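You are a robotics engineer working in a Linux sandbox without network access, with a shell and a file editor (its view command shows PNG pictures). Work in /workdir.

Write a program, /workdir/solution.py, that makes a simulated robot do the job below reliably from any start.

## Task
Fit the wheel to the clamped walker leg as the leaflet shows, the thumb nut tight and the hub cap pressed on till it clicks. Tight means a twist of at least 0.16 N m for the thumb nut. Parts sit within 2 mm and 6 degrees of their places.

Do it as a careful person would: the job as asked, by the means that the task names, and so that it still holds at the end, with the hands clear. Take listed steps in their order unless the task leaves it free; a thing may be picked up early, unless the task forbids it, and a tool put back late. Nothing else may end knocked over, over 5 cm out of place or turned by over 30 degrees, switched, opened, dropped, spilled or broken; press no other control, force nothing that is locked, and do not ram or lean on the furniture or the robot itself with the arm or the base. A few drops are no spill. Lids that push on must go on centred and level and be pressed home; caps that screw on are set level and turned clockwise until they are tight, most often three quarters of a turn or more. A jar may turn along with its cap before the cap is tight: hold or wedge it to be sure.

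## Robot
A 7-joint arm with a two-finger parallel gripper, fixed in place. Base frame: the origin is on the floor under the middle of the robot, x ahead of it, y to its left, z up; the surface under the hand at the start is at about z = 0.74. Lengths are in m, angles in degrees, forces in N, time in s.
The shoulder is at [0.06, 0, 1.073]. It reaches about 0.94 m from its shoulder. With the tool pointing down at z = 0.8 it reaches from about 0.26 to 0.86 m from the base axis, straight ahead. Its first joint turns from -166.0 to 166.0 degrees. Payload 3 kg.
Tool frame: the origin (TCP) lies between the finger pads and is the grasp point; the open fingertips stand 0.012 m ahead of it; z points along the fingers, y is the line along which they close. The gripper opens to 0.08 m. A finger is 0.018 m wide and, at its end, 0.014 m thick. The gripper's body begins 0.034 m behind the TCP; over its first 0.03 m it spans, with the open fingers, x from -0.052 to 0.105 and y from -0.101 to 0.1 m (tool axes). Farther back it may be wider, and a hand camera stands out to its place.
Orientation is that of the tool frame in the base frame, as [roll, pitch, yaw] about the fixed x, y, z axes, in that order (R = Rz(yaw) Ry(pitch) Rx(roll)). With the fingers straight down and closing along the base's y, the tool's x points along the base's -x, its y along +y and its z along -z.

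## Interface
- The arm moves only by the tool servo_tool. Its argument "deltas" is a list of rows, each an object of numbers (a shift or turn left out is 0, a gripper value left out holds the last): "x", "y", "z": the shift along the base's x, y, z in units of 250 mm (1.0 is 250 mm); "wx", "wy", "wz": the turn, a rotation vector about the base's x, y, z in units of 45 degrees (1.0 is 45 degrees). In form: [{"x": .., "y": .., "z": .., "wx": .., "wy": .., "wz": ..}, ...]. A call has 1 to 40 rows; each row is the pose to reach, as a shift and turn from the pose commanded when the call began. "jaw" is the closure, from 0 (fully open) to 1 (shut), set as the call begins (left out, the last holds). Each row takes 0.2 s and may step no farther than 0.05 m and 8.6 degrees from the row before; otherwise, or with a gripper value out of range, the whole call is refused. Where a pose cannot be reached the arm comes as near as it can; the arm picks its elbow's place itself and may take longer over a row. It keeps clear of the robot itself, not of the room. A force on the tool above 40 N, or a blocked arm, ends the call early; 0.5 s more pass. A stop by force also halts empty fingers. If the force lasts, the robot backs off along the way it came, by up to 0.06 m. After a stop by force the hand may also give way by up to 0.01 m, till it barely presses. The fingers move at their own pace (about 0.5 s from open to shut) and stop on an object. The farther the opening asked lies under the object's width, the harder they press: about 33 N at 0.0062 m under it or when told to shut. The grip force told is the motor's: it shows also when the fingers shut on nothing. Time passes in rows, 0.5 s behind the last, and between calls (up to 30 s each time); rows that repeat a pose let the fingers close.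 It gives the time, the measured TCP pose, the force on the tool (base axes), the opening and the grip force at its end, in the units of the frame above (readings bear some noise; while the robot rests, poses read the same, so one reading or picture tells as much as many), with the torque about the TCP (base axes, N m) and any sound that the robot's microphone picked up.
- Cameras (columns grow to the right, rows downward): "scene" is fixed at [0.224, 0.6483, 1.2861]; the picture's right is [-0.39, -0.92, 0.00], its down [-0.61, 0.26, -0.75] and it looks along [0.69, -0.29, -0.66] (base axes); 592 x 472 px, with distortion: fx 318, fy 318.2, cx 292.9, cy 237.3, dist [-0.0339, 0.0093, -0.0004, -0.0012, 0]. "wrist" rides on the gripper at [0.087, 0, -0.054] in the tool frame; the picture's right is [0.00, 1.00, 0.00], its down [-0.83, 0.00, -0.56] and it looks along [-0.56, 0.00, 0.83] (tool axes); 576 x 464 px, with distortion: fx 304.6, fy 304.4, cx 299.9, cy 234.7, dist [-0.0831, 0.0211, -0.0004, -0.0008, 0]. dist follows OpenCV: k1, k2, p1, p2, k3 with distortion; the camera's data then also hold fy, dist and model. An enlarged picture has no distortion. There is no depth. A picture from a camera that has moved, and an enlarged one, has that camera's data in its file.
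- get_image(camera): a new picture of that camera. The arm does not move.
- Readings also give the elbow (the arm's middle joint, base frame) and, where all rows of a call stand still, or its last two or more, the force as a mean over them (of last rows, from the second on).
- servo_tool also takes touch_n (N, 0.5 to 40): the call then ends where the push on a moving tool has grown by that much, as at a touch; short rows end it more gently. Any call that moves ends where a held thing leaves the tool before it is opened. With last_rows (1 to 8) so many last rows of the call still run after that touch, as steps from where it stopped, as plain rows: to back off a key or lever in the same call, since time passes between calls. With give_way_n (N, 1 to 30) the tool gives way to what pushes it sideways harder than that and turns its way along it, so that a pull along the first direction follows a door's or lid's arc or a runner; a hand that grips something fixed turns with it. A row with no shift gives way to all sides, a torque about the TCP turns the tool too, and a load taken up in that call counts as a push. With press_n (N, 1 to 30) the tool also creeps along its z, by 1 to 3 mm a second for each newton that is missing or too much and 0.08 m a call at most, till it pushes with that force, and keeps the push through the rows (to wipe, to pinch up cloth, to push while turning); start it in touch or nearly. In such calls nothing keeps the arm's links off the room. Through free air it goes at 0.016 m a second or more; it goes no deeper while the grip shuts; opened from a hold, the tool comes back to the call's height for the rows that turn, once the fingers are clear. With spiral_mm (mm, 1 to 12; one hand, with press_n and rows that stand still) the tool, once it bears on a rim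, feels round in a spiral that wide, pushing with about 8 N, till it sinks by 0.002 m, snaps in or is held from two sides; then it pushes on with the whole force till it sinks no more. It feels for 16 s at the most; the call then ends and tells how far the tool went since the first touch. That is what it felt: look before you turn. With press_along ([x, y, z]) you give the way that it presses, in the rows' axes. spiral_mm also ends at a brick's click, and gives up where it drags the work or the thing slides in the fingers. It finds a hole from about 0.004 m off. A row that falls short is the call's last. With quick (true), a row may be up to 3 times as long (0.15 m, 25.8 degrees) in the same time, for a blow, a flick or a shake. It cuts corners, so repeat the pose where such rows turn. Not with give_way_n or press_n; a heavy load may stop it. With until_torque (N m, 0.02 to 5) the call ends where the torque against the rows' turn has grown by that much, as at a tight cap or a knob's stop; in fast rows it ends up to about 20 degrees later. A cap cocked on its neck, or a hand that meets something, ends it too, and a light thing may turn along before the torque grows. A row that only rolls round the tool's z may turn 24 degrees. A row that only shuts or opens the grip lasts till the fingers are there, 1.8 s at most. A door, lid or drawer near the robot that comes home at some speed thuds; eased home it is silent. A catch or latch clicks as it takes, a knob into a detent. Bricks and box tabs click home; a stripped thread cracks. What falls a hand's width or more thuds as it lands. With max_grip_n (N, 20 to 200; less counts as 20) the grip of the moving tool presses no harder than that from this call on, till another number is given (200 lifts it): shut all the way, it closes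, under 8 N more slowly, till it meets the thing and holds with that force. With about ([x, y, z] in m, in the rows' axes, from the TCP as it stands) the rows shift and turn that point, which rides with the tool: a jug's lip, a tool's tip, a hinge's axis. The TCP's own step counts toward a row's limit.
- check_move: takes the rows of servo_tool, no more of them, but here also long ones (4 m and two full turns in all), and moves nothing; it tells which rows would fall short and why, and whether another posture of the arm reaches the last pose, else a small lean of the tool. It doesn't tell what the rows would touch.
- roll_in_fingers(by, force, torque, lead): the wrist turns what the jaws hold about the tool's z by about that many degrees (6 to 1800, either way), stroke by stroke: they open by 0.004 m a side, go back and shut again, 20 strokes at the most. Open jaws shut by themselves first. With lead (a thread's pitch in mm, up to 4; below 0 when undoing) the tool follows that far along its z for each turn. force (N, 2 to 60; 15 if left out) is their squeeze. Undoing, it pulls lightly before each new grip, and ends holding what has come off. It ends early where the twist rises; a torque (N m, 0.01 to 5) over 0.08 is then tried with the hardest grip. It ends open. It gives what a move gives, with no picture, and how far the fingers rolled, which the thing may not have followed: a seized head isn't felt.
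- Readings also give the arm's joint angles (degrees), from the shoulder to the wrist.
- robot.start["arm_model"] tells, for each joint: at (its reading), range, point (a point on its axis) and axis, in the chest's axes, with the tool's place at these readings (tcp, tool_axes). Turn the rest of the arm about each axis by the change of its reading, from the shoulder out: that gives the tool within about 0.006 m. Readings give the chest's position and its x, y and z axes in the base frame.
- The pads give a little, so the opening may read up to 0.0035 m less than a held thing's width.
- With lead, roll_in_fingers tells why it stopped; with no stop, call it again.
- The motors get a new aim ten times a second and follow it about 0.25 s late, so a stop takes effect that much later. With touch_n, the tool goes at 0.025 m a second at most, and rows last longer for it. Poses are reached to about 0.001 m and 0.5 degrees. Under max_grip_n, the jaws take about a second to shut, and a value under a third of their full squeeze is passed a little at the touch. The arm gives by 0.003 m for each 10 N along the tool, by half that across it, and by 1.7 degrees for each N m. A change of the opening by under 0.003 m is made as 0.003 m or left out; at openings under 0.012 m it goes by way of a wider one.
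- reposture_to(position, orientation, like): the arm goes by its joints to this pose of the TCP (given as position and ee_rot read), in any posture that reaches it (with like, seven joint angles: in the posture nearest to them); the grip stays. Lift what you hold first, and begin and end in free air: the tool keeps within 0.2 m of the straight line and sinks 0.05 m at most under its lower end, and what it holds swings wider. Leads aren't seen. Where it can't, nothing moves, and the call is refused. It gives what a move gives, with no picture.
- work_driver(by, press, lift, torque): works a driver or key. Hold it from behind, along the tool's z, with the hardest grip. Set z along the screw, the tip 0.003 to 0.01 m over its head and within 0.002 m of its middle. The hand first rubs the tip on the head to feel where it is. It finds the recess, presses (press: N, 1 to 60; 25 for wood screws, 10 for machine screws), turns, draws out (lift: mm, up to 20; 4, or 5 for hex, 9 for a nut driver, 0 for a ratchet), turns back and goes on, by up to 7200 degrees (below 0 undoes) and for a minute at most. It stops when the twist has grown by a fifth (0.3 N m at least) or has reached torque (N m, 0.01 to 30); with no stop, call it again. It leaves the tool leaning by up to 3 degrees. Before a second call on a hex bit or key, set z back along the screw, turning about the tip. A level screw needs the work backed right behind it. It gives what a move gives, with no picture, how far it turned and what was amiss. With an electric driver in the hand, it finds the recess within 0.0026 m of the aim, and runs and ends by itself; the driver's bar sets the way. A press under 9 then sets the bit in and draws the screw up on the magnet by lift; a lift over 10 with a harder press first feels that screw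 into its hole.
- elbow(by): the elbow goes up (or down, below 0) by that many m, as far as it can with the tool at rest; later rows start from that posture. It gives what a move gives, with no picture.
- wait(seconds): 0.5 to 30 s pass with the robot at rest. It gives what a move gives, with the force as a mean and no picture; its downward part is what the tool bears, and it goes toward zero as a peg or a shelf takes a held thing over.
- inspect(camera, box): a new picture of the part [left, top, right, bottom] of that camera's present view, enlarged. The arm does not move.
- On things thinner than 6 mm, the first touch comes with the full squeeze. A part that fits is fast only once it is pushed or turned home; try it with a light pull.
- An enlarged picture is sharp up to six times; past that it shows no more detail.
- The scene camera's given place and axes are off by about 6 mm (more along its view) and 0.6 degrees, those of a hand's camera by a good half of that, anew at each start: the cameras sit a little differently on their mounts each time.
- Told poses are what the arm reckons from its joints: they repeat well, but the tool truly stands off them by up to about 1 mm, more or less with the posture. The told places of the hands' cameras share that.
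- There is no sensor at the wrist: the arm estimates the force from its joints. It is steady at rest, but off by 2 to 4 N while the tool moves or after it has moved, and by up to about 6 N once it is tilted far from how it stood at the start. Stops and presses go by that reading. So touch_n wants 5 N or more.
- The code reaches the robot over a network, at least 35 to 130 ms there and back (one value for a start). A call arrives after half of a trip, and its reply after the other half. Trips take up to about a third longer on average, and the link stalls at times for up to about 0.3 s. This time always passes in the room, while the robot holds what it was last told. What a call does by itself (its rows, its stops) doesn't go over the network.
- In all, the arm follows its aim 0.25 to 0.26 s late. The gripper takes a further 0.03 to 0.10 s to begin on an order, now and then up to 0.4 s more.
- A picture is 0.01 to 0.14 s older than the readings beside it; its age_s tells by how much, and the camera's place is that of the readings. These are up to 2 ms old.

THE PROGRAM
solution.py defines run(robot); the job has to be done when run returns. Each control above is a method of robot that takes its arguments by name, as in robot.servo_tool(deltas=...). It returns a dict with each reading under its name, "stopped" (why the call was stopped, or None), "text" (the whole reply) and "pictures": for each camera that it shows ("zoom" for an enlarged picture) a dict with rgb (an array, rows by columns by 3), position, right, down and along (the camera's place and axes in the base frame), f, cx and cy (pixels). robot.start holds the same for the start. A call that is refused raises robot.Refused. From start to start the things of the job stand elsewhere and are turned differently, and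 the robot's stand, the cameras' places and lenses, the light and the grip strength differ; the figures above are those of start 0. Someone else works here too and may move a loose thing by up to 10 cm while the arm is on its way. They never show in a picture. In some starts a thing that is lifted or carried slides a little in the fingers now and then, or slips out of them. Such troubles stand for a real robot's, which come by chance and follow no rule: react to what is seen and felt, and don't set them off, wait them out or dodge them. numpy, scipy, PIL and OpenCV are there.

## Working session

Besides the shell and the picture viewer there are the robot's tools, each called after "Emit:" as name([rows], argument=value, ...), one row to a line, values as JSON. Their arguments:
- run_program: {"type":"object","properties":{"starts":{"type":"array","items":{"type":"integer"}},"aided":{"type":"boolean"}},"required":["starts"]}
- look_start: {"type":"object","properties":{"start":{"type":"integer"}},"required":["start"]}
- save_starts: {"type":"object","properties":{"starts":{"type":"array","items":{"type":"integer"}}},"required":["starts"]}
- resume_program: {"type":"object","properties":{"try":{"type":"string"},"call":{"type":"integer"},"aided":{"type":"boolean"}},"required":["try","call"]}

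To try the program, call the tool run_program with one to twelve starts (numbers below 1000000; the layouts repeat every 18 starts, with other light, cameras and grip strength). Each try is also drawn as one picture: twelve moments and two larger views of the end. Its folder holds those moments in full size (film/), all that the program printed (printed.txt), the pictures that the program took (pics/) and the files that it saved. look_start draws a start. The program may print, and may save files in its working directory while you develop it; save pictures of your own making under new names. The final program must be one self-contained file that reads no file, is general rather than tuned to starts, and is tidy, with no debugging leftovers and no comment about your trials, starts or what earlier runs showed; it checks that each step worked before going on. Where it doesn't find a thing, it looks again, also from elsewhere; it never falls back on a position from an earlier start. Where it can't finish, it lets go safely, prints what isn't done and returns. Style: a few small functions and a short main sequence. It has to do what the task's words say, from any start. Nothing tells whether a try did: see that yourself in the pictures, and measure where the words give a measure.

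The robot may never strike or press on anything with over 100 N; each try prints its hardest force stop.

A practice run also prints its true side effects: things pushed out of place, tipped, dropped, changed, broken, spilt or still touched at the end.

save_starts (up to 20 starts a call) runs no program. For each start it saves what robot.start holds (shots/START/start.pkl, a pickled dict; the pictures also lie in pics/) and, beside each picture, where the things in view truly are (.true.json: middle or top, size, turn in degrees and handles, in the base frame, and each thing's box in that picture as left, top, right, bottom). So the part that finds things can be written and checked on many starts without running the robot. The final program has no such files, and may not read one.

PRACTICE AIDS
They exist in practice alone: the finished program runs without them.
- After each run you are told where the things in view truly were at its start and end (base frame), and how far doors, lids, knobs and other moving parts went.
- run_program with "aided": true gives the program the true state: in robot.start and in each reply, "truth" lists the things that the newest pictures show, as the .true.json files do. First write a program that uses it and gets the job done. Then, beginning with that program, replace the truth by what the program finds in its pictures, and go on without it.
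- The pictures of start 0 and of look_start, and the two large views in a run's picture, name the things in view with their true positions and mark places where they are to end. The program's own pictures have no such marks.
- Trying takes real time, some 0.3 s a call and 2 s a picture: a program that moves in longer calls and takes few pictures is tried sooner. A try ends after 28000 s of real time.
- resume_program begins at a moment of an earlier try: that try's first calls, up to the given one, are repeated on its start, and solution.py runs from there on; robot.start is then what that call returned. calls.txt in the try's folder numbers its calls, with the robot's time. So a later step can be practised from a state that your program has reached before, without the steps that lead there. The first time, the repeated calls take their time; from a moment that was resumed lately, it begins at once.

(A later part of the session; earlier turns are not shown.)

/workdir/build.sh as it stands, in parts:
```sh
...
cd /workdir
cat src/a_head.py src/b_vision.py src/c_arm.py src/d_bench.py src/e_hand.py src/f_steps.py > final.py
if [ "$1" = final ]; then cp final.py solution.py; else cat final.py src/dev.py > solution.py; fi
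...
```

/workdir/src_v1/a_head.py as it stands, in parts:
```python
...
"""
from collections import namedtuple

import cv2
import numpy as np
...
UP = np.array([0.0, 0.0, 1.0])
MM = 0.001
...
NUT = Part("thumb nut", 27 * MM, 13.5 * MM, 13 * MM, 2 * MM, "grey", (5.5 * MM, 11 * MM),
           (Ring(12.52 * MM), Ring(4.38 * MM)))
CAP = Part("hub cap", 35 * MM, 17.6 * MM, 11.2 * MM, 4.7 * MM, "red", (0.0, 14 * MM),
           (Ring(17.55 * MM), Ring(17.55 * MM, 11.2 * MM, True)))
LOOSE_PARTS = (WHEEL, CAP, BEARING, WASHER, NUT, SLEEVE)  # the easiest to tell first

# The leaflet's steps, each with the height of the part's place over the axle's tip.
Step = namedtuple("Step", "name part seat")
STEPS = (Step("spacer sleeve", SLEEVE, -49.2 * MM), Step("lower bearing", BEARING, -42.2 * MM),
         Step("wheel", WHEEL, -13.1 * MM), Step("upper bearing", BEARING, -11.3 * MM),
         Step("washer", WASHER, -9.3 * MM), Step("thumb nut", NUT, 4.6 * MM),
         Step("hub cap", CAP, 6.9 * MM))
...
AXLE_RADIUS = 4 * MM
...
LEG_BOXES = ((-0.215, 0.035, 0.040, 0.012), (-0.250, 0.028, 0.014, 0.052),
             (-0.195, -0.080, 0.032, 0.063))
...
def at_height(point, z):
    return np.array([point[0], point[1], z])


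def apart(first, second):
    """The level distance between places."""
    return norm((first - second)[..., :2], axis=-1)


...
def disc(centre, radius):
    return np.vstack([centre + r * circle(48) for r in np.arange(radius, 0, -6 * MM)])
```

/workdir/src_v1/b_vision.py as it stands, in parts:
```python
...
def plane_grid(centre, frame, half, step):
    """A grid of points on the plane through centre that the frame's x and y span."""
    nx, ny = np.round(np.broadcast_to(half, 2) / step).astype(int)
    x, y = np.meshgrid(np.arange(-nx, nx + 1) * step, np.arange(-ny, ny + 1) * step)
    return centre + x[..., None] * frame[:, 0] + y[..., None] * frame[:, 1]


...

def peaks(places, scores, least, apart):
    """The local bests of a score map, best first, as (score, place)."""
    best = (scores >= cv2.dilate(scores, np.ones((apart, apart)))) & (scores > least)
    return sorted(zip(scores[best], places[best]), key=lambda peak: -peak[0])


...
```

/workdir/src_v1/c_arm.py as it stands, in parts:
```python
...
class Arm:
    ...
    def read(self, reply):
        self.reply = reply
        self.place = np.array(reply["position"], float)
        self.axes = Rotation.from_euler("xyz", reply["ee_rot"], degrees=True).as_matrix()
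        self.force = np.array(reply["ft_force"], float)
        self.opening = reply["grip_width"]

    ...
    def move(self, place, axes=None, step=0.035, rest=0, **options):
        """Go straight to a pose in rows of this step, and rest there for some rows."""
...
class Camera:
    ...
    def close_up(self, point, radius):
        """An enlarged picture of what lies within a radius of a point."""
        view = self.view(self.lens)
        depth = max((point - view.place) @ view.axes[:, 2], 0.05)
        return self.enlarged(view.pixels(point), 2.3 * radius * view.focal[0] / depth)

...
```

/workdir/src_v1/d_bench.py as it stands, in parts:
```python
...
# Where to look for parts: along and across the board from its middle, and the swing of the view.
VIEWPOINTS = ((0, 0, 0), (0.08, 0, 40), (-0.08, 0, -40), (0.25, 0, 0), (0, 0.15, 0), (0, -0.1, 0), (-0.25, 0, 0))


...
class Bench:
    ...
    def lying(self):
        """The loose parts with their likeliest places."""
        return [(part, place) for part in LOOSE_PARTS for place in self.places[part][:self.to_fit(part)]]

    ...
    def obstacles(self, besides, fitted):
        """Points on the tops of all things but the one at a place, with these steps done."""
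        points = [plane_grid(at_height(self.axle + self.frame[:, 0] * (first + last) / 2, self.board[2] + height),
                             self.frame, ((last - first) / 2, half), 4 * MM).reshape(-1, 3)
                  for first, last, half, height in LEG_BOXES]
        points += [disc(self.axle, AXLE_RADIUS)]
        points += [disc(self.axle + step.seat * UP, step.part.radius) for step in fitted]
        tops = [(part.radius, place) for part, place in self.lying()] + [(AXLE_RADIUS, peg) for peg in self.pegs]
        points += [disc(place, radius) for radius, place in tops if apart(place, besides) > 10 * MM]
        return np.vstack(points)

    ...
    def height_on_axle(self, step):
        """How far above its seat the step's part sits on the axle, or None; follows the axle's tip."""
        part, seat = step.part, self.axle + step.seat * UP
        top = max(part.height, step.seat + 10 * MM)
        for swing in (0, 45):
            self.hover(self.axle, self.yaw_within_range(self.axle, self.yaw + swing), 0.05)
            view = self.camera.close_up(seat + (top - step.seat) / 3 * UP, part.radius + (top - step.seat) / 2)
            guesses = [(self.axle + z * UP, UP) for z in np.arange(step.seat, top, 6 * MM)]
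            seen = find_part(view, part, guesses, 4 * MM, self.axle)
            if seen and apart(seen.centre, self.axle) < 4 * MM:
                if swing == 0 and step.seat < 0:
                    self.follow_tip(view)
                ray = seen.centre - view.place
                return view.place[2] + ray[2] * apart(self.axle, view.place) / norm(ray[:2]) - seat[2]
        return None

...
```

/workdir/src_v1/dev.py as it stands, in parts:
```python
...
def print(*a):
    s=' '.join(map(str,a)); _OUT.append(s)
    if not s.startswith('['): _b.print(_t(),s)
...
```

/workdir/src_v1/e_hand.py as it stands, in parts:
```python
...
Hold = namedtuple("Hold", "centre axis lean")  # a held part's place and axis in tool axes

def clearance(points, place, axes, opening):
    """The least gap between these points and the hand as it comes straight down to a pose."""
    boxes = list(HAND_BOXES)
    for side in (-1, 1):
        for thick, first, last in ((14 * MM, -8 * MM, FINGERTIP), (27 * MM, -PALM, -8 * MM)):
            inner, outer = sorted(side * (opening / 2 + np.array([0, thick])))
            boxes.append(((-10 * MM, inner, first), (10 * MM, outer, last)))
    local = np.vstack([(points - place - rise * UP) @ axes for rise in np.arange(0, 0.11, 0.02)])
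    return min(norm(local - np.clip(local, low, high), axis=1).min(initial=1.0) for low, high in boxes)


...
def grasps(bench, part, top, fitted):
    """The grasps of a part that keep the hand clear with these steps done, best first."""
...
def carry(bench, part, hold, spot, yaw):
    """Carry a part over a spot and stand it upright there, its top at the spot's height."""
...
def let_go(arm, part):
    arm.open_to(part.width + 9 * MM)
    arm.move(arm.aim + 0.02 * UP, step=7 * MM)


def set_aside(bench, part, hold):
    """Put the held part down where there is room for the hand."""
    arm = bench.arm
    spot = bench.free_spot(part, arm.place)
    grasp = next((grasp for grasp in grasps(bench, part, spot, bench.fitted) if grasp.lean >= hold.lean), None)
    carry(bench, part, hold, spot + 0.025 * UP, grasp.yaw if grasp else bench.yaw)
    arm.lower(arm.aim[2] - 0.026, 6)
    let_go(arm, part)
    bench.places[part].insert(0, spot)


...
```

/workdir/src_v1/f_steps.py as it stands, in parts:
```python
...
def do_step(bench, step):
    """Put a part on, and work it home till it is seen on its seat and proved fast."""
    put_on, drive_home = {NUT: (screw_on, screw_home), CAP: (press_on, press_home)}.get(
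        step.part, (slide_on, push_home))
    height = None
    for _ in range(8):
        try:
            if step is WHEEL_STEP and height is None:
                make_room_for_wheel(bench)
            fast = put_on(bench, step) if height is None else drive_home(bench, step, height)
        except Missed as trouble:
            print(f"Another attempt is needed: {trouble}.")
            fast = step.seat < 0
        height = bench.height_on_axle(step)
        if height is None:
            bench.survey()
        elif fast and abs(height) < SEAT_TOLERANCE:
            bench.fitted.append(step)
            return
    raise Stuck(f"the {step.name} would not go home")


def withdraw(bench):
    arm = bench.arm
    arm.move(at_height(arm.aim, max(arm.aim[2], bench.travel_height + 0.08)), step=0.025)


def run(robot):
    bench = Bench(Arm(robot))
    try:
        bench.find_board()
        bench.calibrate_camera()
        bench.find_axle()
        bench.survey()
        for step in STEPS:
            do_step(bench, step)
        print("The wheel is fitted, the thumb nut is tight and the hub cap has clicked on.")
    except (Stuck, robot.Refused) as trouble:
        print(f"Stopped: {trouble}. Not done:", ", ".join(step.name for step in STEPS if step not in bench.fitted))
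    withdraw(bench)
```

View /workdir/start0/pics/000_scene.png

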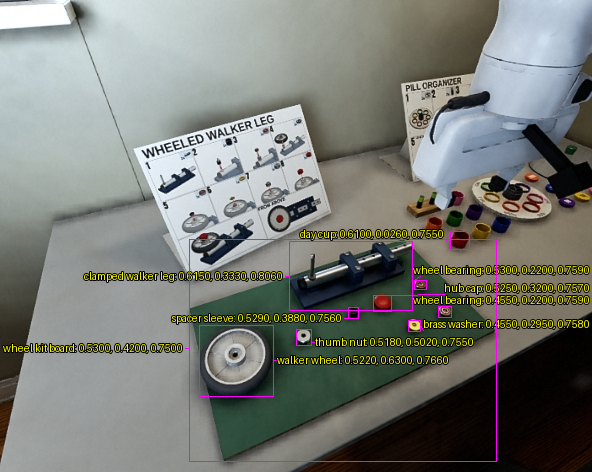

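```bash
cd /workdir && python3 - <<'E'
import re
def sub(f,a,b,n=1):
    s=open(f).read(); assert s.count(a)>=1,(f,a); open(f,'w').write(s.replace(a,b) if n==0 else s.replace(a,b,n))
V='src/b_vision.py'; B='src/d_bench.py'; H='src/e_hand.py'; S='src/f_steps.py'; A='src/a_head.py'
sub(V,'def peaks(places, scores, least, apart):','def peaks(places, scores, least, spacing):')
sub(V,'np.ones((apart, apart))','np.ones((spacing, spacing))')
sub(B,'VIEWPOINTS = ((0, 0, 0), (0.08, 0, 40), (-0.08, 0, -40), (0.25, 0, 0), (0, 0.15, 0), (0, -0.1, 0), (-0.25, 0, 0))',
 'VIEWPOINTS = ((0, 0, 0), (0.08, 0, 40), (-0.08, 0, -40), (0.25, 0, 0),\n              (0, 0.15, 0), (0, -0.1, 0), (-0.25, 0, 0))')
sub(B,'''        points = [plane_grid(at_height(self.axle + self.frame[:, 0] * (first + last) / 2, self.board[2] + height),
                             self.frame, ((last - first) / 2, half), 4 * MM).reshape(-1, 3)
                  for first, last, half, height in LEG_BOXES]
        points += [disc(self.axle, AXLE_RADIUS)]
''','''        foot = at_height(self.axle, self.board[2])
        points = [plane_grid(foot + self.frame @ [(first + last) / 2, 0, height], self.frame,
                             ((last - first) / 2, half), 4 * MM).reshape(-1, 3)
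                  for first, last, half, height in LEG_BOXES]
        points += [disc(self.axle, AXLE_RADIUS)]
''')
sub(B,'''        tops = [(part.radius, place) for part, place in self.lying()] + [(AXLE_RADIUS, peg) for peg in self.pegs]
''','''        tops = [(part.radius, place) for part, place in self.lying()]
        tops += [(AXLE_RADIUS, peg) for peg in self.pegs]
''')
sub(B,'''        top = max(part.height, step.seat + 10 * MM)
''','''        span = max(part.height - step.seat, 10 * MM)  # up to where it would stand on the tip
''')
sub(B,'''self.camera.close_up(seat + (top - step.seat) / 3 * UP, part.radius + (top - step.seat) / 2)
            guesses = [(self.axle + z * UP, UP) for z in np.arange(step.seat, top, 6 * MM)]''',
'''self.camera.close_up(seat + span / 3 * UP, part.radius + span / 2)
            guesses = [(seat + rise * UP, UP) for rise in np.arange(0, span, 6 * MM)]''')
sub(B,'if swing == 0 and step.seat < 0:','if swing == 0 and part not in FASTENERS:')
sub(A,'''  # the easiest to tell first
''','''  # the easiest to tell first
FASTENERS = (NUT, CAP)
''')
sub(H,'''    grasp = next((grasp for grasp in grasps(bench, part, spot, bench.fitted) if grasp.lean >= hold.lean), None)
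    carry(bench, part, hold, spot + 0.025 * UP, grasp.yaw if grasp else bench.yaw)
''','''    yaws = (grasp.yaw for grasp in grasps(bench, part, spot, bench.fitted) if grasp.lean >= hold.lean)
    carry(bench, part, hold, spot + 0.025 * UP, next(yaws, bench.yaw))
''')
sub(H,'''def clearance(points''','''def square_hold(part):
    return Hold(np.array([0, 0, part.grip]), -UP, 0)


def clearance(points''')
sub(S,'fast = step.seat < 0','fast = step.part not in FASTENERS')
sub(S,'''def withdraw(bench):
    arm = bench.arm
    arm.move(at_height(arm.aim, max(arm.aim[2], bench.travel_height + 0.08)), step=0.025)
''','''def withdraw(bench):
    """Leave what is still held on the axle or on the board, and take the hand clear."""
    arm, part = bench.arm, bench.arm.holding
    with suppress(Missed, arm.robot.Refused):
        if part and apart(arm.place, bench.axle) < AXLE_RADIUS and arm.place[2] < bench.axle[2] + part.height:
            let_go(arm, part)
        elif part:
            set_aside(bench, part, square_hold(part))
    arm.move(at_height(arm.aim, max(arm.aim[2], bench.travel_height + 0.08)), step=0.025)
''')
sub(S,'''        print(f"Stopped: {trouble}. Not done:", ", ".join(step.name for step in STEPS if step not in bench.fitted))
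''','''        undone = [step.name for step in STEPS if step not in bench.fitted]
        print(f"Stopped: {trouble}. Not fitted: {', '.join(undone)}.")
''')
sub(A,'from collections import namedtuple\n','from collections import namedtuple\nfrom contextlib import suppress\n')
E
./build.sh; awk 'length>110 {print FILENAME": "FNR": "length}' src/[a-f]_*.py; cat runs/017_start113/trace.txt | cut -c1-200 | head -90
```

```text
1039 final.py
[   3.0] find_board  -> None [ 0.6675 -0.1461  0.749 ] yaw -45.0
[   4.7] survey  0 0 0 -> None wheel [[0.8, 0.033]]; hub cap [[0.713, -0.118]]; bearing [[0.476, -0.234], [0.529, -0.287], [0.704, -0.121]]; washer [[0.53, -0.182], [0.591, -0.144]]; thumb nut [[0.591
[  37.2] calibrate_camera  -> None [ 0.0859 -0.0015 -0.0504] [ 0.6675 -0.1461  0.7478]
[  48.9] find_axle  -> None [ 0.746  -0.1941  0.8627]
[  51.5] survey  -> None wheel [[0.799, 0.032]]; hub cap [[0.714, -0.119]]; bearing [[0.477, -0.237], [0.531, -0.29], [0.705, -0.123]]; washer [[0.53, -0.184], [0.591, -0.147]]; thumb nut [[0.591, -0.
[  51.5] plan_grasp  spacer sleeve [ 0.6641 -0.1368  0.7618] -> G([ 0.6641 -0.1368  0.7628] yaw -25 lean 0) 
[  67.9] look_closely  spacer sleeve [ 0.6641 -0.1368  0.7618] -> S([ 0.6651 -0.1368  0.7612] tilt 1.1 q0.55) 
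[  78.0]    seen S([ 0.7458 -0.1938  0.9128] tilt 0.4 q0.53) pic 22
[  78.0] measure_hold  spacer sleeve H([-0.1 -0.   1. ] ax [ 0. -0.] lean 0) -> H([-0.1  0.  -0.2] ax [ 0. -0.] lean 0) 
[  86.8] thread_on  0.8337 -> True [ 0.7461 -0.1942  0.834 ] [ 3.2  0.  -0.2]
[  91.0]    seen S([ 0.7463 -0.1943  0.8129] tilt 0.4 q0.70) pic 23
[  91.0] height_on_axle  spacer sleeve -> -0.0002 axle [ 0.7461 -0.1941  0.8627]
[  91.0] plan_grasp  bearing [ 0.477  -0.2373  0.7618] -> G([ 0.477  -0.2373  0.7683] yaw -45 lean 0) 
[  97.0] look_closely  bearing [ 0.477  -0.2373  0.7618] -> S([ 0.4775 -0.2364  0.7618] tilt 0.1 q1.00) 
[ 106.9]    ! heard: thud | stopped in row 5: the held thing left the tool [ 0.615  -0.2148  0.9127] [ 1.5  0.7 -1.4] 0.0
Another attempt is needed: the bearing is not in the fingers.
[ 109.6]    NOT SEEN bearing height_on_axle:lower bearing pic 25
[ 112.3]    NOT SEEN bearing height_on_axle:lower bearing pic 26
[ 112.3] height_on_axle  lower bearing -> None axle [ 0.7461 -0.1941  0.8627]
[ 114.6] survey  -> None wheel [[0.8, 0.031]]; hub cap [[0.714, -0.119]]; bearing [[0.53, -0.29], [0.568, -0.218], [0.705, -0.123]]; washer [[0.53, -0.184], [0.591, -0.146]]; thumb nut [[0.591, -0.145
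[ 114.6] plan_grasp  bearing [ 0.5305 -0.2899  0.7618] -> G([ 0.5305 -0.2899  0.7683] yaw -55 lean 0) 
[ 128.8] look_closely  bearing [ 0.5305 -0.2899  0.7618] -> S([ 0.5306 -0.2894  0.762 ] tilt 0.1 q1.00) 
[ 139.5]    seen S([ 0.7468 -0.1935  0.9062] tilt 0.3 q1.00) pic 34
[ 139.5] measure_hold  bearing H([-0.   0.   6.5] ax [-0.1 -0. ] lean 0) -> H([-0.  -0.   6.1] ax [-0.1 -0. ] lean 0) 
[ 147.9] thread_on  0.8337 -> True [ 0.7461 -0.1943  0.834 ] [1.8 0.4 1.8]
[ 152.4]    seen S([ 0.7461 -0.194   0.8207] tilt 0.2 q0.98) pic 35
[ 152.4] height_on_axle  lower bearing -> 0.0001 axle [ 0.7461 -0.1941  0.8627]
[ 152.4] plan_grasp  hub cap [ 0.7138 -0.1194  0.759 ] -> G([ 0.7138 -0.1194  0.7637] yaw -45 lean 0) 
[ 157.8] look_closely  hub cap [ 0.7138 -0.1194  0.759 ] -> S([ 0.7143 -0.1196  0.7591] tilt 0.1 q1.00) 
[ 169.9]    seen S([ 0.7038 -0.054   0.9079] tilt 0.2 q0.61) pic 37
[ 169.9] measure_hold  hub cap H([ 0.1 -0.   5.1] ax [0.1 0.2] lean 0) -> H([ 0.1 -0.   4.5] ax [0.1 0.2] lean 0) 
[ 178.8] set_aside  hub cap H([ 0.1 -0.   5.1] ax [0.1 0.2] lean 0) -> None [ 0.7029 -0.0542  0.759 ]
[ 178.8] plan_grasp  wheel [0.7998 0.0314 0.7818] -> G([0.7998 0.0314 0.7833] yaw -45 lean 0) 
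[ 185.2] look_closely  wheel [0.7998 0.0314 0.7818] -> S([0.8008 0.0309 0.7821] tilt 0.1 q0.78) 
[ 197.3]    seen S([ 0.7458 -0.1941  0.9111] tilt 0.5 q0.46) pic 39
[ 197.3] measure_hold  wheel H([0.8 0.  1.3] ax [-0.1 -0. ] lean 0) -> H([ 0.8 -0.   1.1] ax [-0.1 -0. ] lean 0) 
[ 207.6]    ! stopped in row 10: touch [ 0.7467 -0.195   0.8512] [3.3 1.9 1.4] 0.0355
[ 207.6] thread_on  0.8507 -> True [ 0.7467 -0.195   0.8512] [3.3 1.9 1.4]
[ 211.8]    seen S([ 0.7461 -0.1941  0.8496] tilt 0.3 q0.65) pic 40
[ 211.8] height_on_axle  wheel -> 0.0002 axle [ 0.746  -0.194   0.8627]
[ 211.8] plan_grasp  bearing [ 0.5682 -0.2182  0.7618] -> G([ 0.5682 -0.2182  0.7683] yaw -45 lean 0) 
[ 218.6] look_closely  bearing [ 0.5682 -0.2182  0.7618] -> S([ 0.5684 -0.2219  0.7549] tilt 0.1 q1.00) 
[ 229.1]    seen S([ 0.7459 -0.1934  0.906 ] tilt 0.2 q1.00) pic 42
[ 229.1] measure_hold  bearing H([0.3 0.  6.5] ax [-0.1 -0. ] lean 0) -> H([ 0.3 -0.   5.9] ax [-0.1 -0. ] lean 0) 
[ 234.1] thread_on  0.8635 -> True [ 0.7463 -0.1944  0.8636] [ 2.6 -0.1  0.8]
[ 238.3]    seen S([ 0.7463 -0.1942  0.8514] tilt 0.2 q0.91) pic 43
[ 238.3] height_on_axle  upper bearing -> 0.0003 axle [ 0.746  -0.194   0.8627]
[ 238.3] plan_grasp  washer [ 0.5305 -0.1839  0.7568] -> G([ 0.5305 -0.1839  0.7648] yaw -45 lean 0) 
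[ 243.7] look_closely  washer [ 0.5305 -0.1839  0.7568] -> S([ 0.5306 -0.1834  0.7576] tilt 0.8 q0.69) 
[ 254.7]    seen S([ 0.7469 -0.194   0.9044] tilt 2.6 q0.74) pic 45
[ 254.7] measure_hold  washer H([0.3 0.  7.9] ax [-0.2 -0. ] lean 0) -> H([ 0.3 -0.   7.3] ax [-0.2 -0. ] lean 0) 
[ 259.5] thread_on  0.8635 -> True [ 0.7465 -0.1945  0.8635] [1.6 2.  1.3]
[ 263.7]    seen S([ 0.7467 -0.1945  0.8531] tilt 1.2 q0.61) pic 46
[ 263.7] height_on_axle  washer -> 0.0004 axle [ 0.7462 -0.1942  0.8627]
[ 263.7] plan_grasp  thumb nut [ 0.5912 -0.1453  0.7608] -> G([ 0.5912 -0.1453  0.7628] yaw -45 lean 0) 
[ 268.9] look_closely  thumb nut [ 0.5912 -0.1453  0.7608] -> S([ 0.5912 -0.1451  0.761 ] tilt 0.1 q0.75) 
[ 279.3]    seen S([ 0.7464 -0.1939  0.9102] tilt 0.2 q0.51) pic 48
[ 279.3] measure_hold  thumb nut H([-0.2 -0.   2.1] ax [-0.1  0. ] lean 0) -> H([-0.2 -0.   1.9] ax [-0.1  0. ] lean 0) 
[ 283.9]    ! stopped in row 6: touch [ 0.7459 -0.1942  0.8774] [2.9 0.7 1. ] 0.0262
[ 334.2]    ! strokes: 6 [ 0.7456 -0.1941  0.875 ] [1.7 0.1 0.6] 0.0414
[ 384.9]    ! strokes: 6 [ 0.7459 -0.1948  0.8729] [1.3 0.5 1.4] 0.0414
[ 442.8]    ! strokes: 7 | stopped: the twist at the wrist rose to the torque asked for [ 0.746  -0.1944  0.8714] [ 2.4 -1.1  0.7] 0.0418
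[ 451.3] twists_while_turning  21 -> [0.1, 0.02, 0.13, -0.02, 0.01, 0.09, 0.11] grip 0.0
[ 475.1] twists_while_turning  69 -> [0.07, 0.27, 0.3, 0.35, 0.32, 0.41, 0.44, 0.36, 0.2, 0.33, 0.31, 0.29, 0.16, 0.21, 0.22, 0.31, 0.26, 0.31, 0.25, 0.17, 0.09, 0.15, 0.23] grip 24.4
[ 476.0] turn_nut_home  [ 0.7462 -0.1942  0.8714] -> 0.3405 
[ 478.9]    seen S([ 0.7464 -0.1943  0.8674] tilt 0.3 q0.54) pic 49
[ 478.9] height_on_axle  thumb nut -> 0.0003 axle [ 0.7462 -0.1942  0.8627]
[ 478.9] plan_grasp  hub cap [ 0.7029 -0.0542  0.759 ] -> G([ 0.7029 -0.0542  0.7637] yaw -45 lean 0) 
[ 483.8] look_closely  hub cap [ 0.7029 -0.0542  0.759 ] -> S([ 0.7012 -0.0569  0.7591] tilt 0.0 q0.98) 
[ 494.1]    seen S([ 0.746  -0.1936  0.9077] tilt 0.4 q0.53) pic 51
[ 494.1] measure_hold  hub cap H([ 0.4 -0.   5.2] ax [ 0.1 -0.1] lean 0) -> H([0.4 0.  5.1] ax [ 0.1 -0.1] lean 0) 
[ 498.9]    ! stopped in row 7: touch [ 0.7466 -0.1943  0.8763] [1.6 2.  2.9] 0.0338
[ 503.7]    ! heard: snap [ 0.7465 -0.1946  0.875 ] [-1.2  2.1 13.2] 0.0338
[ 508.4]    seen S([ 0.7463 -0.1941  0.8699] tilt 0.2 q0.94) pic 52
[ 508.4] height_on_axle  hub cap -> 0.0003 axle [ 0.7462 -0.1942  0.8627]
The wheel is fitted, the thumb nut is tight and the hub cap has clicked on.
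```

Emit:
run_program(starts=[200,201,202,203,204,205,206,207,208,209,210,211])

```text
start 200: the program ran to its end; ended at 582 s after 333 calls; force stops 0; side effects: none; picture: runs/018_start200/film.png
truly, at the start (base frame, m): spacer sleeve middle [0.44, 0.47, 0.756], turned -131.0 degrees; wheel bearing middle [0.405, 0.22, 0.759], turned -90.0 degrees; walker wheel middle [0.411, 0.609, 0.766], turned -162.0 degrees; wheel bearing middle [0.48, 0.22, 0.759], turned -90.0 degrees; brass washer middle [0.405, 0.295, 0.758], turned -90.0 degrees; thumb nut middle [0.379, 0.369, 0.755], turned 142.0 degrees; hub cap middle [0.441, 0.392, 0.757], turned -162.0 degrees; day cup middle [0.56, 0.026, 0.755], turned -90.0 degrees; day cup middle [0.56, -0.047, 0.755], turned -90.0 degrees; day cup middle [0.63, 0.047, 0.755], turned -90.0 degrees; day cup middle [0.63, -0.025, 0.755], turned -90.0 degrees; clamped walker leg middle [0.565, 0.332, 0.806], turned -90.0 degrees; day cup middle [0.56, -0.12, 0.755], turned -90.0 degrees; timer battery middle [0.71, 0.033, 0.769], turned -90.0 degrees; day cup middle [0.63, -0.097, 0.755], turned -90.0 degrees; timer battery middle [0.71, -0.013, 0.769], turned -90.0 degrees
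truly, at the end (base frame, m): walker wheel middle [0.566, 0.441, 0.834], turned -166.0 degrees; hub cap middle [0.566, 0.44, 0.868], turned -162.0 degrees; clamped walker leg middle [0.566, 0.333, 0.806], turned -90.0 degrees; wheel kit board middle [0.48, 0.42, 0.75], turned -90.0 degrees; walker wheel leaflet middle [0.835, 0.415, 0.873], turned -97.0 degrees
[  74.7] Another attempt is needed: the spacer sleeve is not in the fingers.
[ 579.8] The wheel is fitted, the thumb nut is tight and the hub cap has clicked on.
[ 581.7] pictures 52 cpu 55.9 wall 624

start 201: the program ran to its end; ended at 538 s after 279 calls; force stops 0; side effects: none; picture: runs/018_start201/film.png
truly, at the start (base frame, m): spacer sleeve middle [0.45, 0.546, 0.756], turned -179.0 degrees; wheel bearing middle [0.355, 0.37, 0.759], turned -90.0 degrees; walker wheel middle [0.329, 0.746, 0.766], turned 160.0 degrees; wheel bearing middle [0.43, 0.37, 0.759], turned -90.0 degrees; brass washer middle [0.355, 0.445, 0.758], turned -90.0 degrees; thumb nut middle [0.385, 0.529, 0.755], turned -63.0 degrees; hub cap middle [0.427, 0.617, 0.757], turned 128.0 degrees; day cup middle [0.51, 0.176, 0.755], turned -90.0 degrees; day cup middle [0.51, 0.103, 0.755], turned -90.0 degrees; day cup middle [0.58, 0.197, 0.755], turned -90.0 degrees; day cup middle [0.58, 0.125, 0.755], turned -90.0 degrees; timer battery middle [0.66, 0.183, 0.769], turned -90.0 degrees; day cup middle [0.51, 0.03, 0.755], turned -90.0 degrees; clamped walker leg middle [0.515, 0.482, 0.806], turned -90.0 degrees; timer battery middle [0.66, 0.137, 0.769], turned -90.0 degrees; day cup middle [0.58, 0.053, 0.755], turned -90.0 degrees
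truly, at the end (base frame, m): walker wheel middle [0.516, 0.59, 0.834], turned 140.0 degrees; hub cap middle [0.515, 0.59, 0.868], turned 127.0 degrees; clamped walker leg middle [0.515, 0.483, 0.806], turned -90.0 degrees; wheel kit board middle [0.43, 0.57, 0.75], turned -90.0 degrees; walker wheel leaflet middle [0.796, 0.493, 0.873], turned -89.0 degrees
[ 535.5] The wheel is fitted, the thumb nut is tight and the hub cap has clicked on.
[ 537.6] pictures 45 cpu 44.8 wall 552

start 202: the program ran to its end; ended at 522 s after 270 calls; force stops 0; side effects: none; picture: runs/018_start202/film.png
truly, at the start (base frame, m): spacer sleeve middle [0.439, 0.433, 0.756], turned 121.0 degrees; wheel bearing middle [0.455, 0.27, 0.759], turned -90.0 degrees; walker wheel middle [0.469, 0.597, 0.766], turned -86.0 degrees; wheel bearing middle [0.53, 0.27, 0.759], turned -90.0 degrees; brass washer middle [0.455, 0.345, 0.758], turned -90.0 degrees; thumb nut middle [0.497, 0.396, 0.755], turned -108.0 degrees; hub cap middle [0.542, 0.477, 0.757], turned 2.0 degrees; day cup middle [0.61, 0.076, 0.755], turned -90.0 degrees; day cup middle [0.61, 0.003, 0.755], turned -90.0 degrees; day cup middle [0.68, 0.097, 0.755], turned -90.0 degrees; day cup middle [0.61, -0.07, 0.755], turned -90.0 degrees; day cup middle [0.68, 0.025, 0.755], turned -90.0 degrees; day cup middle [0.68, -0.047, 0.755], turned -90.0 degrees; timer battery middle [0.76, 0.083, 0.769], turned -90.0 degrees; timer battery middle [0.76, 0.037, 0.769], turned -90.0 degrees; battery block middle [0.76, 0.06, 0.749], turned -90.0 degrees
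truly, at the end (base frame, m): walker wheel middle [0.615, 0.491, 0.834], turned -86.0 degrees; hub cap middle [0.615, 0.49, 0.868], turned 11.0 degrees; clamped walker leg middle [0.615, 0.383, 0.806], turned -90.0 degrees; wheel kit board middle [0.53, 0.47, 0.75], turned -90.0 degrees; walker wheel leaflet middle [0.848, 0.477, 0.873], turned -81.0 degrees
[ 519.5] The wheel is fitted, the thumb nut is tight and the hub cap has clicked on.
[ 521.6] pictures 51 cpu 56.0 wall 567

start 203: the program ran to its end; ended at 498 s after 254 calls; force stops 0; side effects: none; picture: runs/018_start203/film.png
truly, at the start (base frame, m): spacer sleeve middle [0.665, -0.137, 0.756], turned -133.0 degrees; wheel bearing middle [0.477, -0.237, 0.759], turned -135.0 degrees; walker wheel middle [0.801, 0.03, 0.766], turned -81.0 degrees; wheel bearing middle [0.53, -0.29, 0.759], turned -135.0 degrees; brass washer middle [0.53, -0.184, 0.758], turned -135.0 degrees; thumb nut middle [0.591, -0.146, 0.755], turned 163.0 degrees; hub cap middle [0.714, -0.12, 0.757], turned 129.0 degrees; day cup middle [0.45, -0.484, 0.755], turned -135.0 degrees; day cup middle [0.398, -0.535, 0.755], turned -135.0 degrees; day cup middle [0.514, -0.518, 0.755], turned -135.0 degrees; day cup middle [0.463, -0.569, 0.755], turned -135.0 degrees; day cup middle [0.346, -0.587, 0.755], turned -135.0 degrees
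truly, at the end (base frame, m): walker wheel middle [0.745, -0.194, 0.834], turned -81.0 degrees; hub cap middle [0.746, -0.194, 0.868], turned 128.0 degrees; clamped walker leg middle [0.67, -0.27, 0.806], turned -135.0 degrees; wheel kit board middle [0.672, -0.149, 0.75], turned -135.0 degrees; walker wheel leaflet middle [0.836, -0.465, 0.873], turned -128.0 degrees
[ 495.8] The wheel is fitted, the thumb nut is tight and the hub cap has clicked on.
[ 498.0] pictures 44 cpu 42.5 wall 524

start 204: the program ran to its end; ended at 481 s after 254 calls; force stops 0; side effects: none; picture: runs/018_start204/film.png
truly, at the start (base frame, m): spacer sleeve middle [0.38, 0.449, 0.756], turned -17.0 degrees; wheel bearing middle [0.405, 0.22, 0.759], turned -90.0 degrees; walker wheel middle [0.505, 0.608, 0.766], turned -136.0 degrees; wheel bearing middle [0.48, 0.22, 0.759], turned -90.0 degrees; brass washer middle [0.405, 0.295, 0.758], turned -90.0 degrees; thumb nut middle [0.444, 0.409, 0.755], turned 132.0 degrees; hub cap middle [0.47, 0.476, 0.757], turned 133.0 degrees; day cup middle [0.56, 0.026, 0.755], turned -90.0 degrees; day cup middle [0.56, -0.047, 0.755], turned -90.0 degrees; day cup middle [0.63, 0.047, 0.755], turned -90.0 degrees; day cup middle [0.63, -0.025, 0.755], turned -90.0 degrees; day cup middle [0.56, -0.12, 0.755], turned -90.0 degrees; timer battery middle [0.71, 0.033, 0.769], turned -90.0 degrees; day cup middle [0.63, -0.097, 0.755], turned -90.0 degrees; timer battery middle [0.71, -0.013, 0.769], turned -90.0 degrees; battery block middle [0.71, 0.01, 0.749], turned -90.0 degrees
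truly, at the end (base frame, m): walker wheel middle [0.565, 0.441, 0.834], turned -136.0 degrees; hub cap middle [0.565, 0.44, 0.868], turned 128.0 degrees; clamped walker leg middle [0.565, 0.333, 0.806], turned -90.0 degrees; wheel kit board middle [0.48, 0.42, 0.75], turned -90.0 degrees; walker wheel leaflet middle [0.811, 0.35, 0.873], turned -74.0 degrees
[ 479.0] The wheel is fitted, the thumb nut is tight and the hub cap has clicked on.
[ 481.0] pictures 44 cpu 43.7 wall 535

start 205: the program ran to its end; ended at 504 s after 263 calls; force stops 0; side effects: none; picture: runs/018_start205/film.png
truly, at the start (base frame, m): spacer sleeve middle [0.489, 0.441, 0.756], turned -110.0 degrees; wheel bearing middle [0.405, 0.22, 0.759], turned -90.0 degrees; walker wheel middle [0.415, 0.565, 0.766], turned -34.0 degrees; wheel bearing middle [0.48, 0.22, 0.759], turned -90.0 degrees; brass washer middle [0.405, 0.295, 0.758], turned -90.0 degrees; thumb nut middle [0.411, 0.342, 0.755], turned -177.0 degrees; hub cap middle [0.487, 0.335, 0.757], turned -56.0 degrees; wheel kit board middle [0.48, 0.42, 0.75], turned -90.0 degrees; clamped walker leg middle [0.565, 0.332, 0.806], turned -90.0 degrees
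truly, at the end (base frame, m): walker wheel middle [0.565, 0.44, 0.834], turned -35.0 degrees; hub cap middle [0.565, 0.44, 0.868], turned -56.0 degrees; clamped walker leg middle [0.565, 0.332, 0.806], turned -90.0 degrees; wheel kit board middle [0.48, 0.42, 0.75], turned -90.0 degrees; walker wheel leaflet middle [0.84, 0.402, 0.873], turned -87.0 degrees
[ 501.9] The wheel is fitted, the thumb nut is tight and the hub cap has clicked on.
[ 503.9] pictures 51 cpu 53.3 wall 567

start 206: the program ran to its end; ended at 553 s after 289 calls; force stops 0; side effects: none; picture: runs/018_start206/film.png
truly, at the start (base frame, m): spacer sleeve middle [0.392, 0.336, 0.756], turned 55.0 degrees; wheel bearing middle [0.405, 0.17, 0.759], turned -90.0 degrees; walker wheel middle [0.372, 0.545, 0.766], turned 62.0 degrees; wheel bearing middle [0.48, 0.17, 0.759], turned -90.0 degrees; brass washer middle [0.405, 0.245, 0.758], turned -90.0 degrees; thumb nut middle [0.454, 0.331, 0.755], turned 130.0 degrees; hub cap middle [0.468, 0.423, 0.757], turned 66.0 degrees
truly, at the end (base frame, m): walker wheel middle [0.565, 0.39, 0.834], turned 62.0 degrees; hub cap middle [0.565, 0.39, 0.868], turned 65.0 degrees; clamped walker leg middle [0.565, 0.283, 0.806], turned -90.0 degrees; wheel kit board middle [0.48, 0.37, 0.75], turned -90.0 degrees; walker wheel leaflet middle [0.852, 0.333, 0.873], turned -105.0 degrees
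[ 165.1] Another attempt is needed: the wheel is not in the fingers.
[ 550.6] The wheel is fitted, the thumb nut is tight and the hub cap has clicked on.
[ 552.5] pictures 54 cpu 56.0 wall 599

start 207: the program ran to its end; ended at 501 s after 261 calls; force stops 0; side effects: none; picture: runs/018_start207/film.png
truly, at the start (base frame, m): spacer sleeve middle [0.433, 0.449, 0.756], turned -169.0 degrees; wheel bearing middle [0.555, 0.23, 0.759], turned -45.0 degrees; walker wheel middle [0.385, 0.562, 0.766], turned -67.0 degrees; wheel bearing middle [0.608, 0.283, 0.759], turned -45.0 degrees; brass washer middle [0.502, 0.283, 0.758], turned -45.0 degrees; thumb nut middle [0.426, 0.319, 0.755], turned 61.0 degrees; hub cap middle [0.489, 0.413, 0.757], turned -76.0 degrees
truly, at the end (base frame, m): walker wheel middle [0.513, 0.499, 0.834], turned -67.0 degrees; hub cap middle [0.512, 0.498, 0.868], turned -77.0 degrees; clamped walker leg middle [0.589, 0.422, 0.806], turned -45.0 degrees; wheel kit board middle [0.467, 0.424, 0.75], turned -45.0 degrees; walker wheel leaflet middle [0.698, 0.681, 0.873], turned -39.0 degrees
[ 499.1] The wheel is fitted, the thumb nut is tight and the hub cap has clicked on.
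[ 501.0] pictures 45 cpu 43.7 wall 553

start 208: the program ran to its end; ended at 507 s after 362 calls; force stops 0; side effects: none; picture: runs/018_start208/film.png
truly, at the start (base frame, m): spacer sleeve middle [0.391, 0.424, 0.756], turned 100.0 degrees; wheel bearing middle [0.355, 0.22, 0.759], turned -90.0 degrees; walker wheel middle [0.42, 0.622, 0.766], turned -109.0 degrees; wheel bearing middle [0.43, 0.22, 0.759], turned -90.0 degrees; brass washer middle [0.355, 0.295, 0.758], turned -90.0 degrees; thumb nut middle [0.402, 0.475, 0.755], turned 85.0 degrees; hub cap middle [0.425, 0.32, 0.757], turned -90.0 degrees; clamped walker leg middle [0.515, 0.333, 0.806], turned -90.0 degrees; day cup middle [0.51, 0.026, 0.755], turned -90.0 degrees; wheel kit board middle [0.43, 0.42, 0.75], turned -90.0 degrees; day cup middle [0.58, 0.047, 0.755], turned -90.0 degrees
truly, at the end (base frame, m): walker wheel middle [0.515, 0.44, 0.834], turned -109.0 degrees; hub cap middle [0.515, 0.44, 0.868], turned -90.0 degrees; clamped walker leg middle [0.515, 0.333, 0.806], turned -90.0 degrees; wheel kit board middle [0.43, 0.42, 0.75], turned -90.0 degrees; walker wheel leaflet middle [0.749, 0.498, 0.873], turned -92.0 degrees
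[ 505.2] The wheel is fitted, the thumb nut is tight and the hub cap has clicked on.
[ 507.1] pictures 49 cpu 51.0 wall 584

start 209: the program ran to its end; ended at 481 s after 247 calls; force stops 0; side effects: none; picture: runs/018_start209/film.png
truly, at the start (base frame, m): spacer sleeve middle [0.58, 0.423, 0.756], turned 142.0 degrees; wheel bearing middle [0.505, 0.22, 0.759], turned -90.0 degrees; walker wheel middle [0.483, 0.528, 0.766], turned 178.0 degrees; wheel bearing middle [0.58, 0.22, 0.759], turned -90.0 degrees; brass washer middle [0.505, 0.295, 0.758], turned -90.0 degrees; thumb nut middle [0.505, 0.427, 0.755], turned 54.0 degrees; hub cap middle [0.575, 0.32, 0.757], turned -90.0 degrees; wheel kit board middle [0.58, 0.42, 0.75], turned -90.0 degrees; clamped walker leg middle [0.665, 0.332, 0.806], turned -90.0 degrees
truly, at the end (base frame, m): walker wheel middle [0.665, 0.441, 0.834], turned 178.0 degrees; hub cap middle [0.665, 0.44, 0.868], turned -90.0 degrees; clamped walker leg middle [0.665, 0.333, 0.806], turned -90.0 degrees; wheel kit board middle [0.58, 0.42, 0.75], turned -90.0 degrees; walker wheel leaflet middle [0.947, 0.436, 0.873], turned -109.0 degrees
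[ 478.9] The wheel is fitted, the thumb nut is tight and the hub cap has clicked on.
[ 481.0] pictures 42 cpu 42.3 wall 535

start 210: the program ran to its end; ended at 853 s after 305 calls; force stops 0; side effects: none; picture: runs/018_start210/film.png
truly, at the start (base frame, m): spacer sleeve middle [0.53, 0.58, 0.756], turned -91.0 degrees; wheel bearing middle [0.455, 0.32, 0.759], turned -90.0 degrees; walker wheel middle [0.457, 0.693, 0.766], turned 6.0 degrees; wheel bearing middle [0.53, 0.32, 0.759], turned -90.0 degrees; brass washer middle [0.455, 0.395, 0.758], turned -90.0 degrees; thumb nut middle [0.472, 0.456, 0.755], turned 77.0 degrees; hub cap middle [0.527, 0.499, 0.757], turned 73.0 degrees
truly, at the end (base frame, m): walker wheel middle [0.615, 0.54, 0.834], turned -24.0 degrees; hub cap middle [0.615, 0.54, 0.868], turned 77.0 degrees; clamped walker leg middle [0.615, 0.433, 0.806], turned -90.0 degrees; wheel kit board middle [0.53, 0.52, 0.75], turned -90.0 degrees; walker wheel leaflet middle [0.846, 0.632, 0.873], turned -82.0 degrees
[ 850.8] The wheel is fitted, the thumb nut is tight and the hub cap has clicked on.
[ 852.8] pictures 45 cpu 44.8 wall 883

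start 211: the program ran to its end; ended at 524 s after 275 calls; force stops 0; side effects: none; picture: runs/018_start211/film.png
truly, at the start (base frame, m): spacer sleeve middle [0.731, 0.102, 0.756], turned -27.0 degrees; wheel bearing middle [0.477, -0.025, 0.759], turned -135.0 degrees; walker wheel middle [0.844, 0.196, 0.766], turned -112.0 degrees; wheel bearing middle [0.53, -0.078, 0.759], turned -135.0 degrees; brass washer middle [0.53, 0.028, 0.758], turned -135.0 degrees; thumb nut middle [0.674, 0.11, 0.755], turned 135.0 degrees; hub cap middle [0.642, 0.071, 0.757], turned 136.0 degrees; day cup middle [0.45, -0.272, 0.755], turned -135.0 degrees; day cup middle [0.514, -0.306, 0.755], turned -135.0 degrees; day cup middle [0.398, -0.323, 0.755], turned -135.0 degrees; day cup middle [0.463, -0.357, 0.755], turned -135.0 degrees; timer battery middle [0.561, -0.373, 0.769], turned -135.0 degrees; timer battery middle [0.528, -0.405, 0.769], turned -135.0 degrees; day cup middle [0.346, -0.375, 0.755], turned -135.0 degrees; day cup middle [0.412, -0.408, 0.755], turned -135.0 degrees; battery block middle [0.544, -0.389, 0.749], turned -135.0 degrees
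truly, at the end (base frame, m): walker wheel middle [0.746, 0.017, 0.834], turned -122.0 degrees; hub cap middle [0.746, 0.017, 0.868], turned 175.0 degrees; clamped walker leg middle [0.67, -0.059, 0.806], turned -135.0 degrees; wheel kit board middle [0.672, 0.063, 0.75], turned -135.0 degrees; walker wheel leaflet middle [0.973, -0.147, 0.873], turned -152.0 degrees
[ 522.3] The wheel is fitted, the thumb nut is tight and the hub cap has clicked on.
[ 524.2] pictures 46 cpu 44.4 wall 540
```

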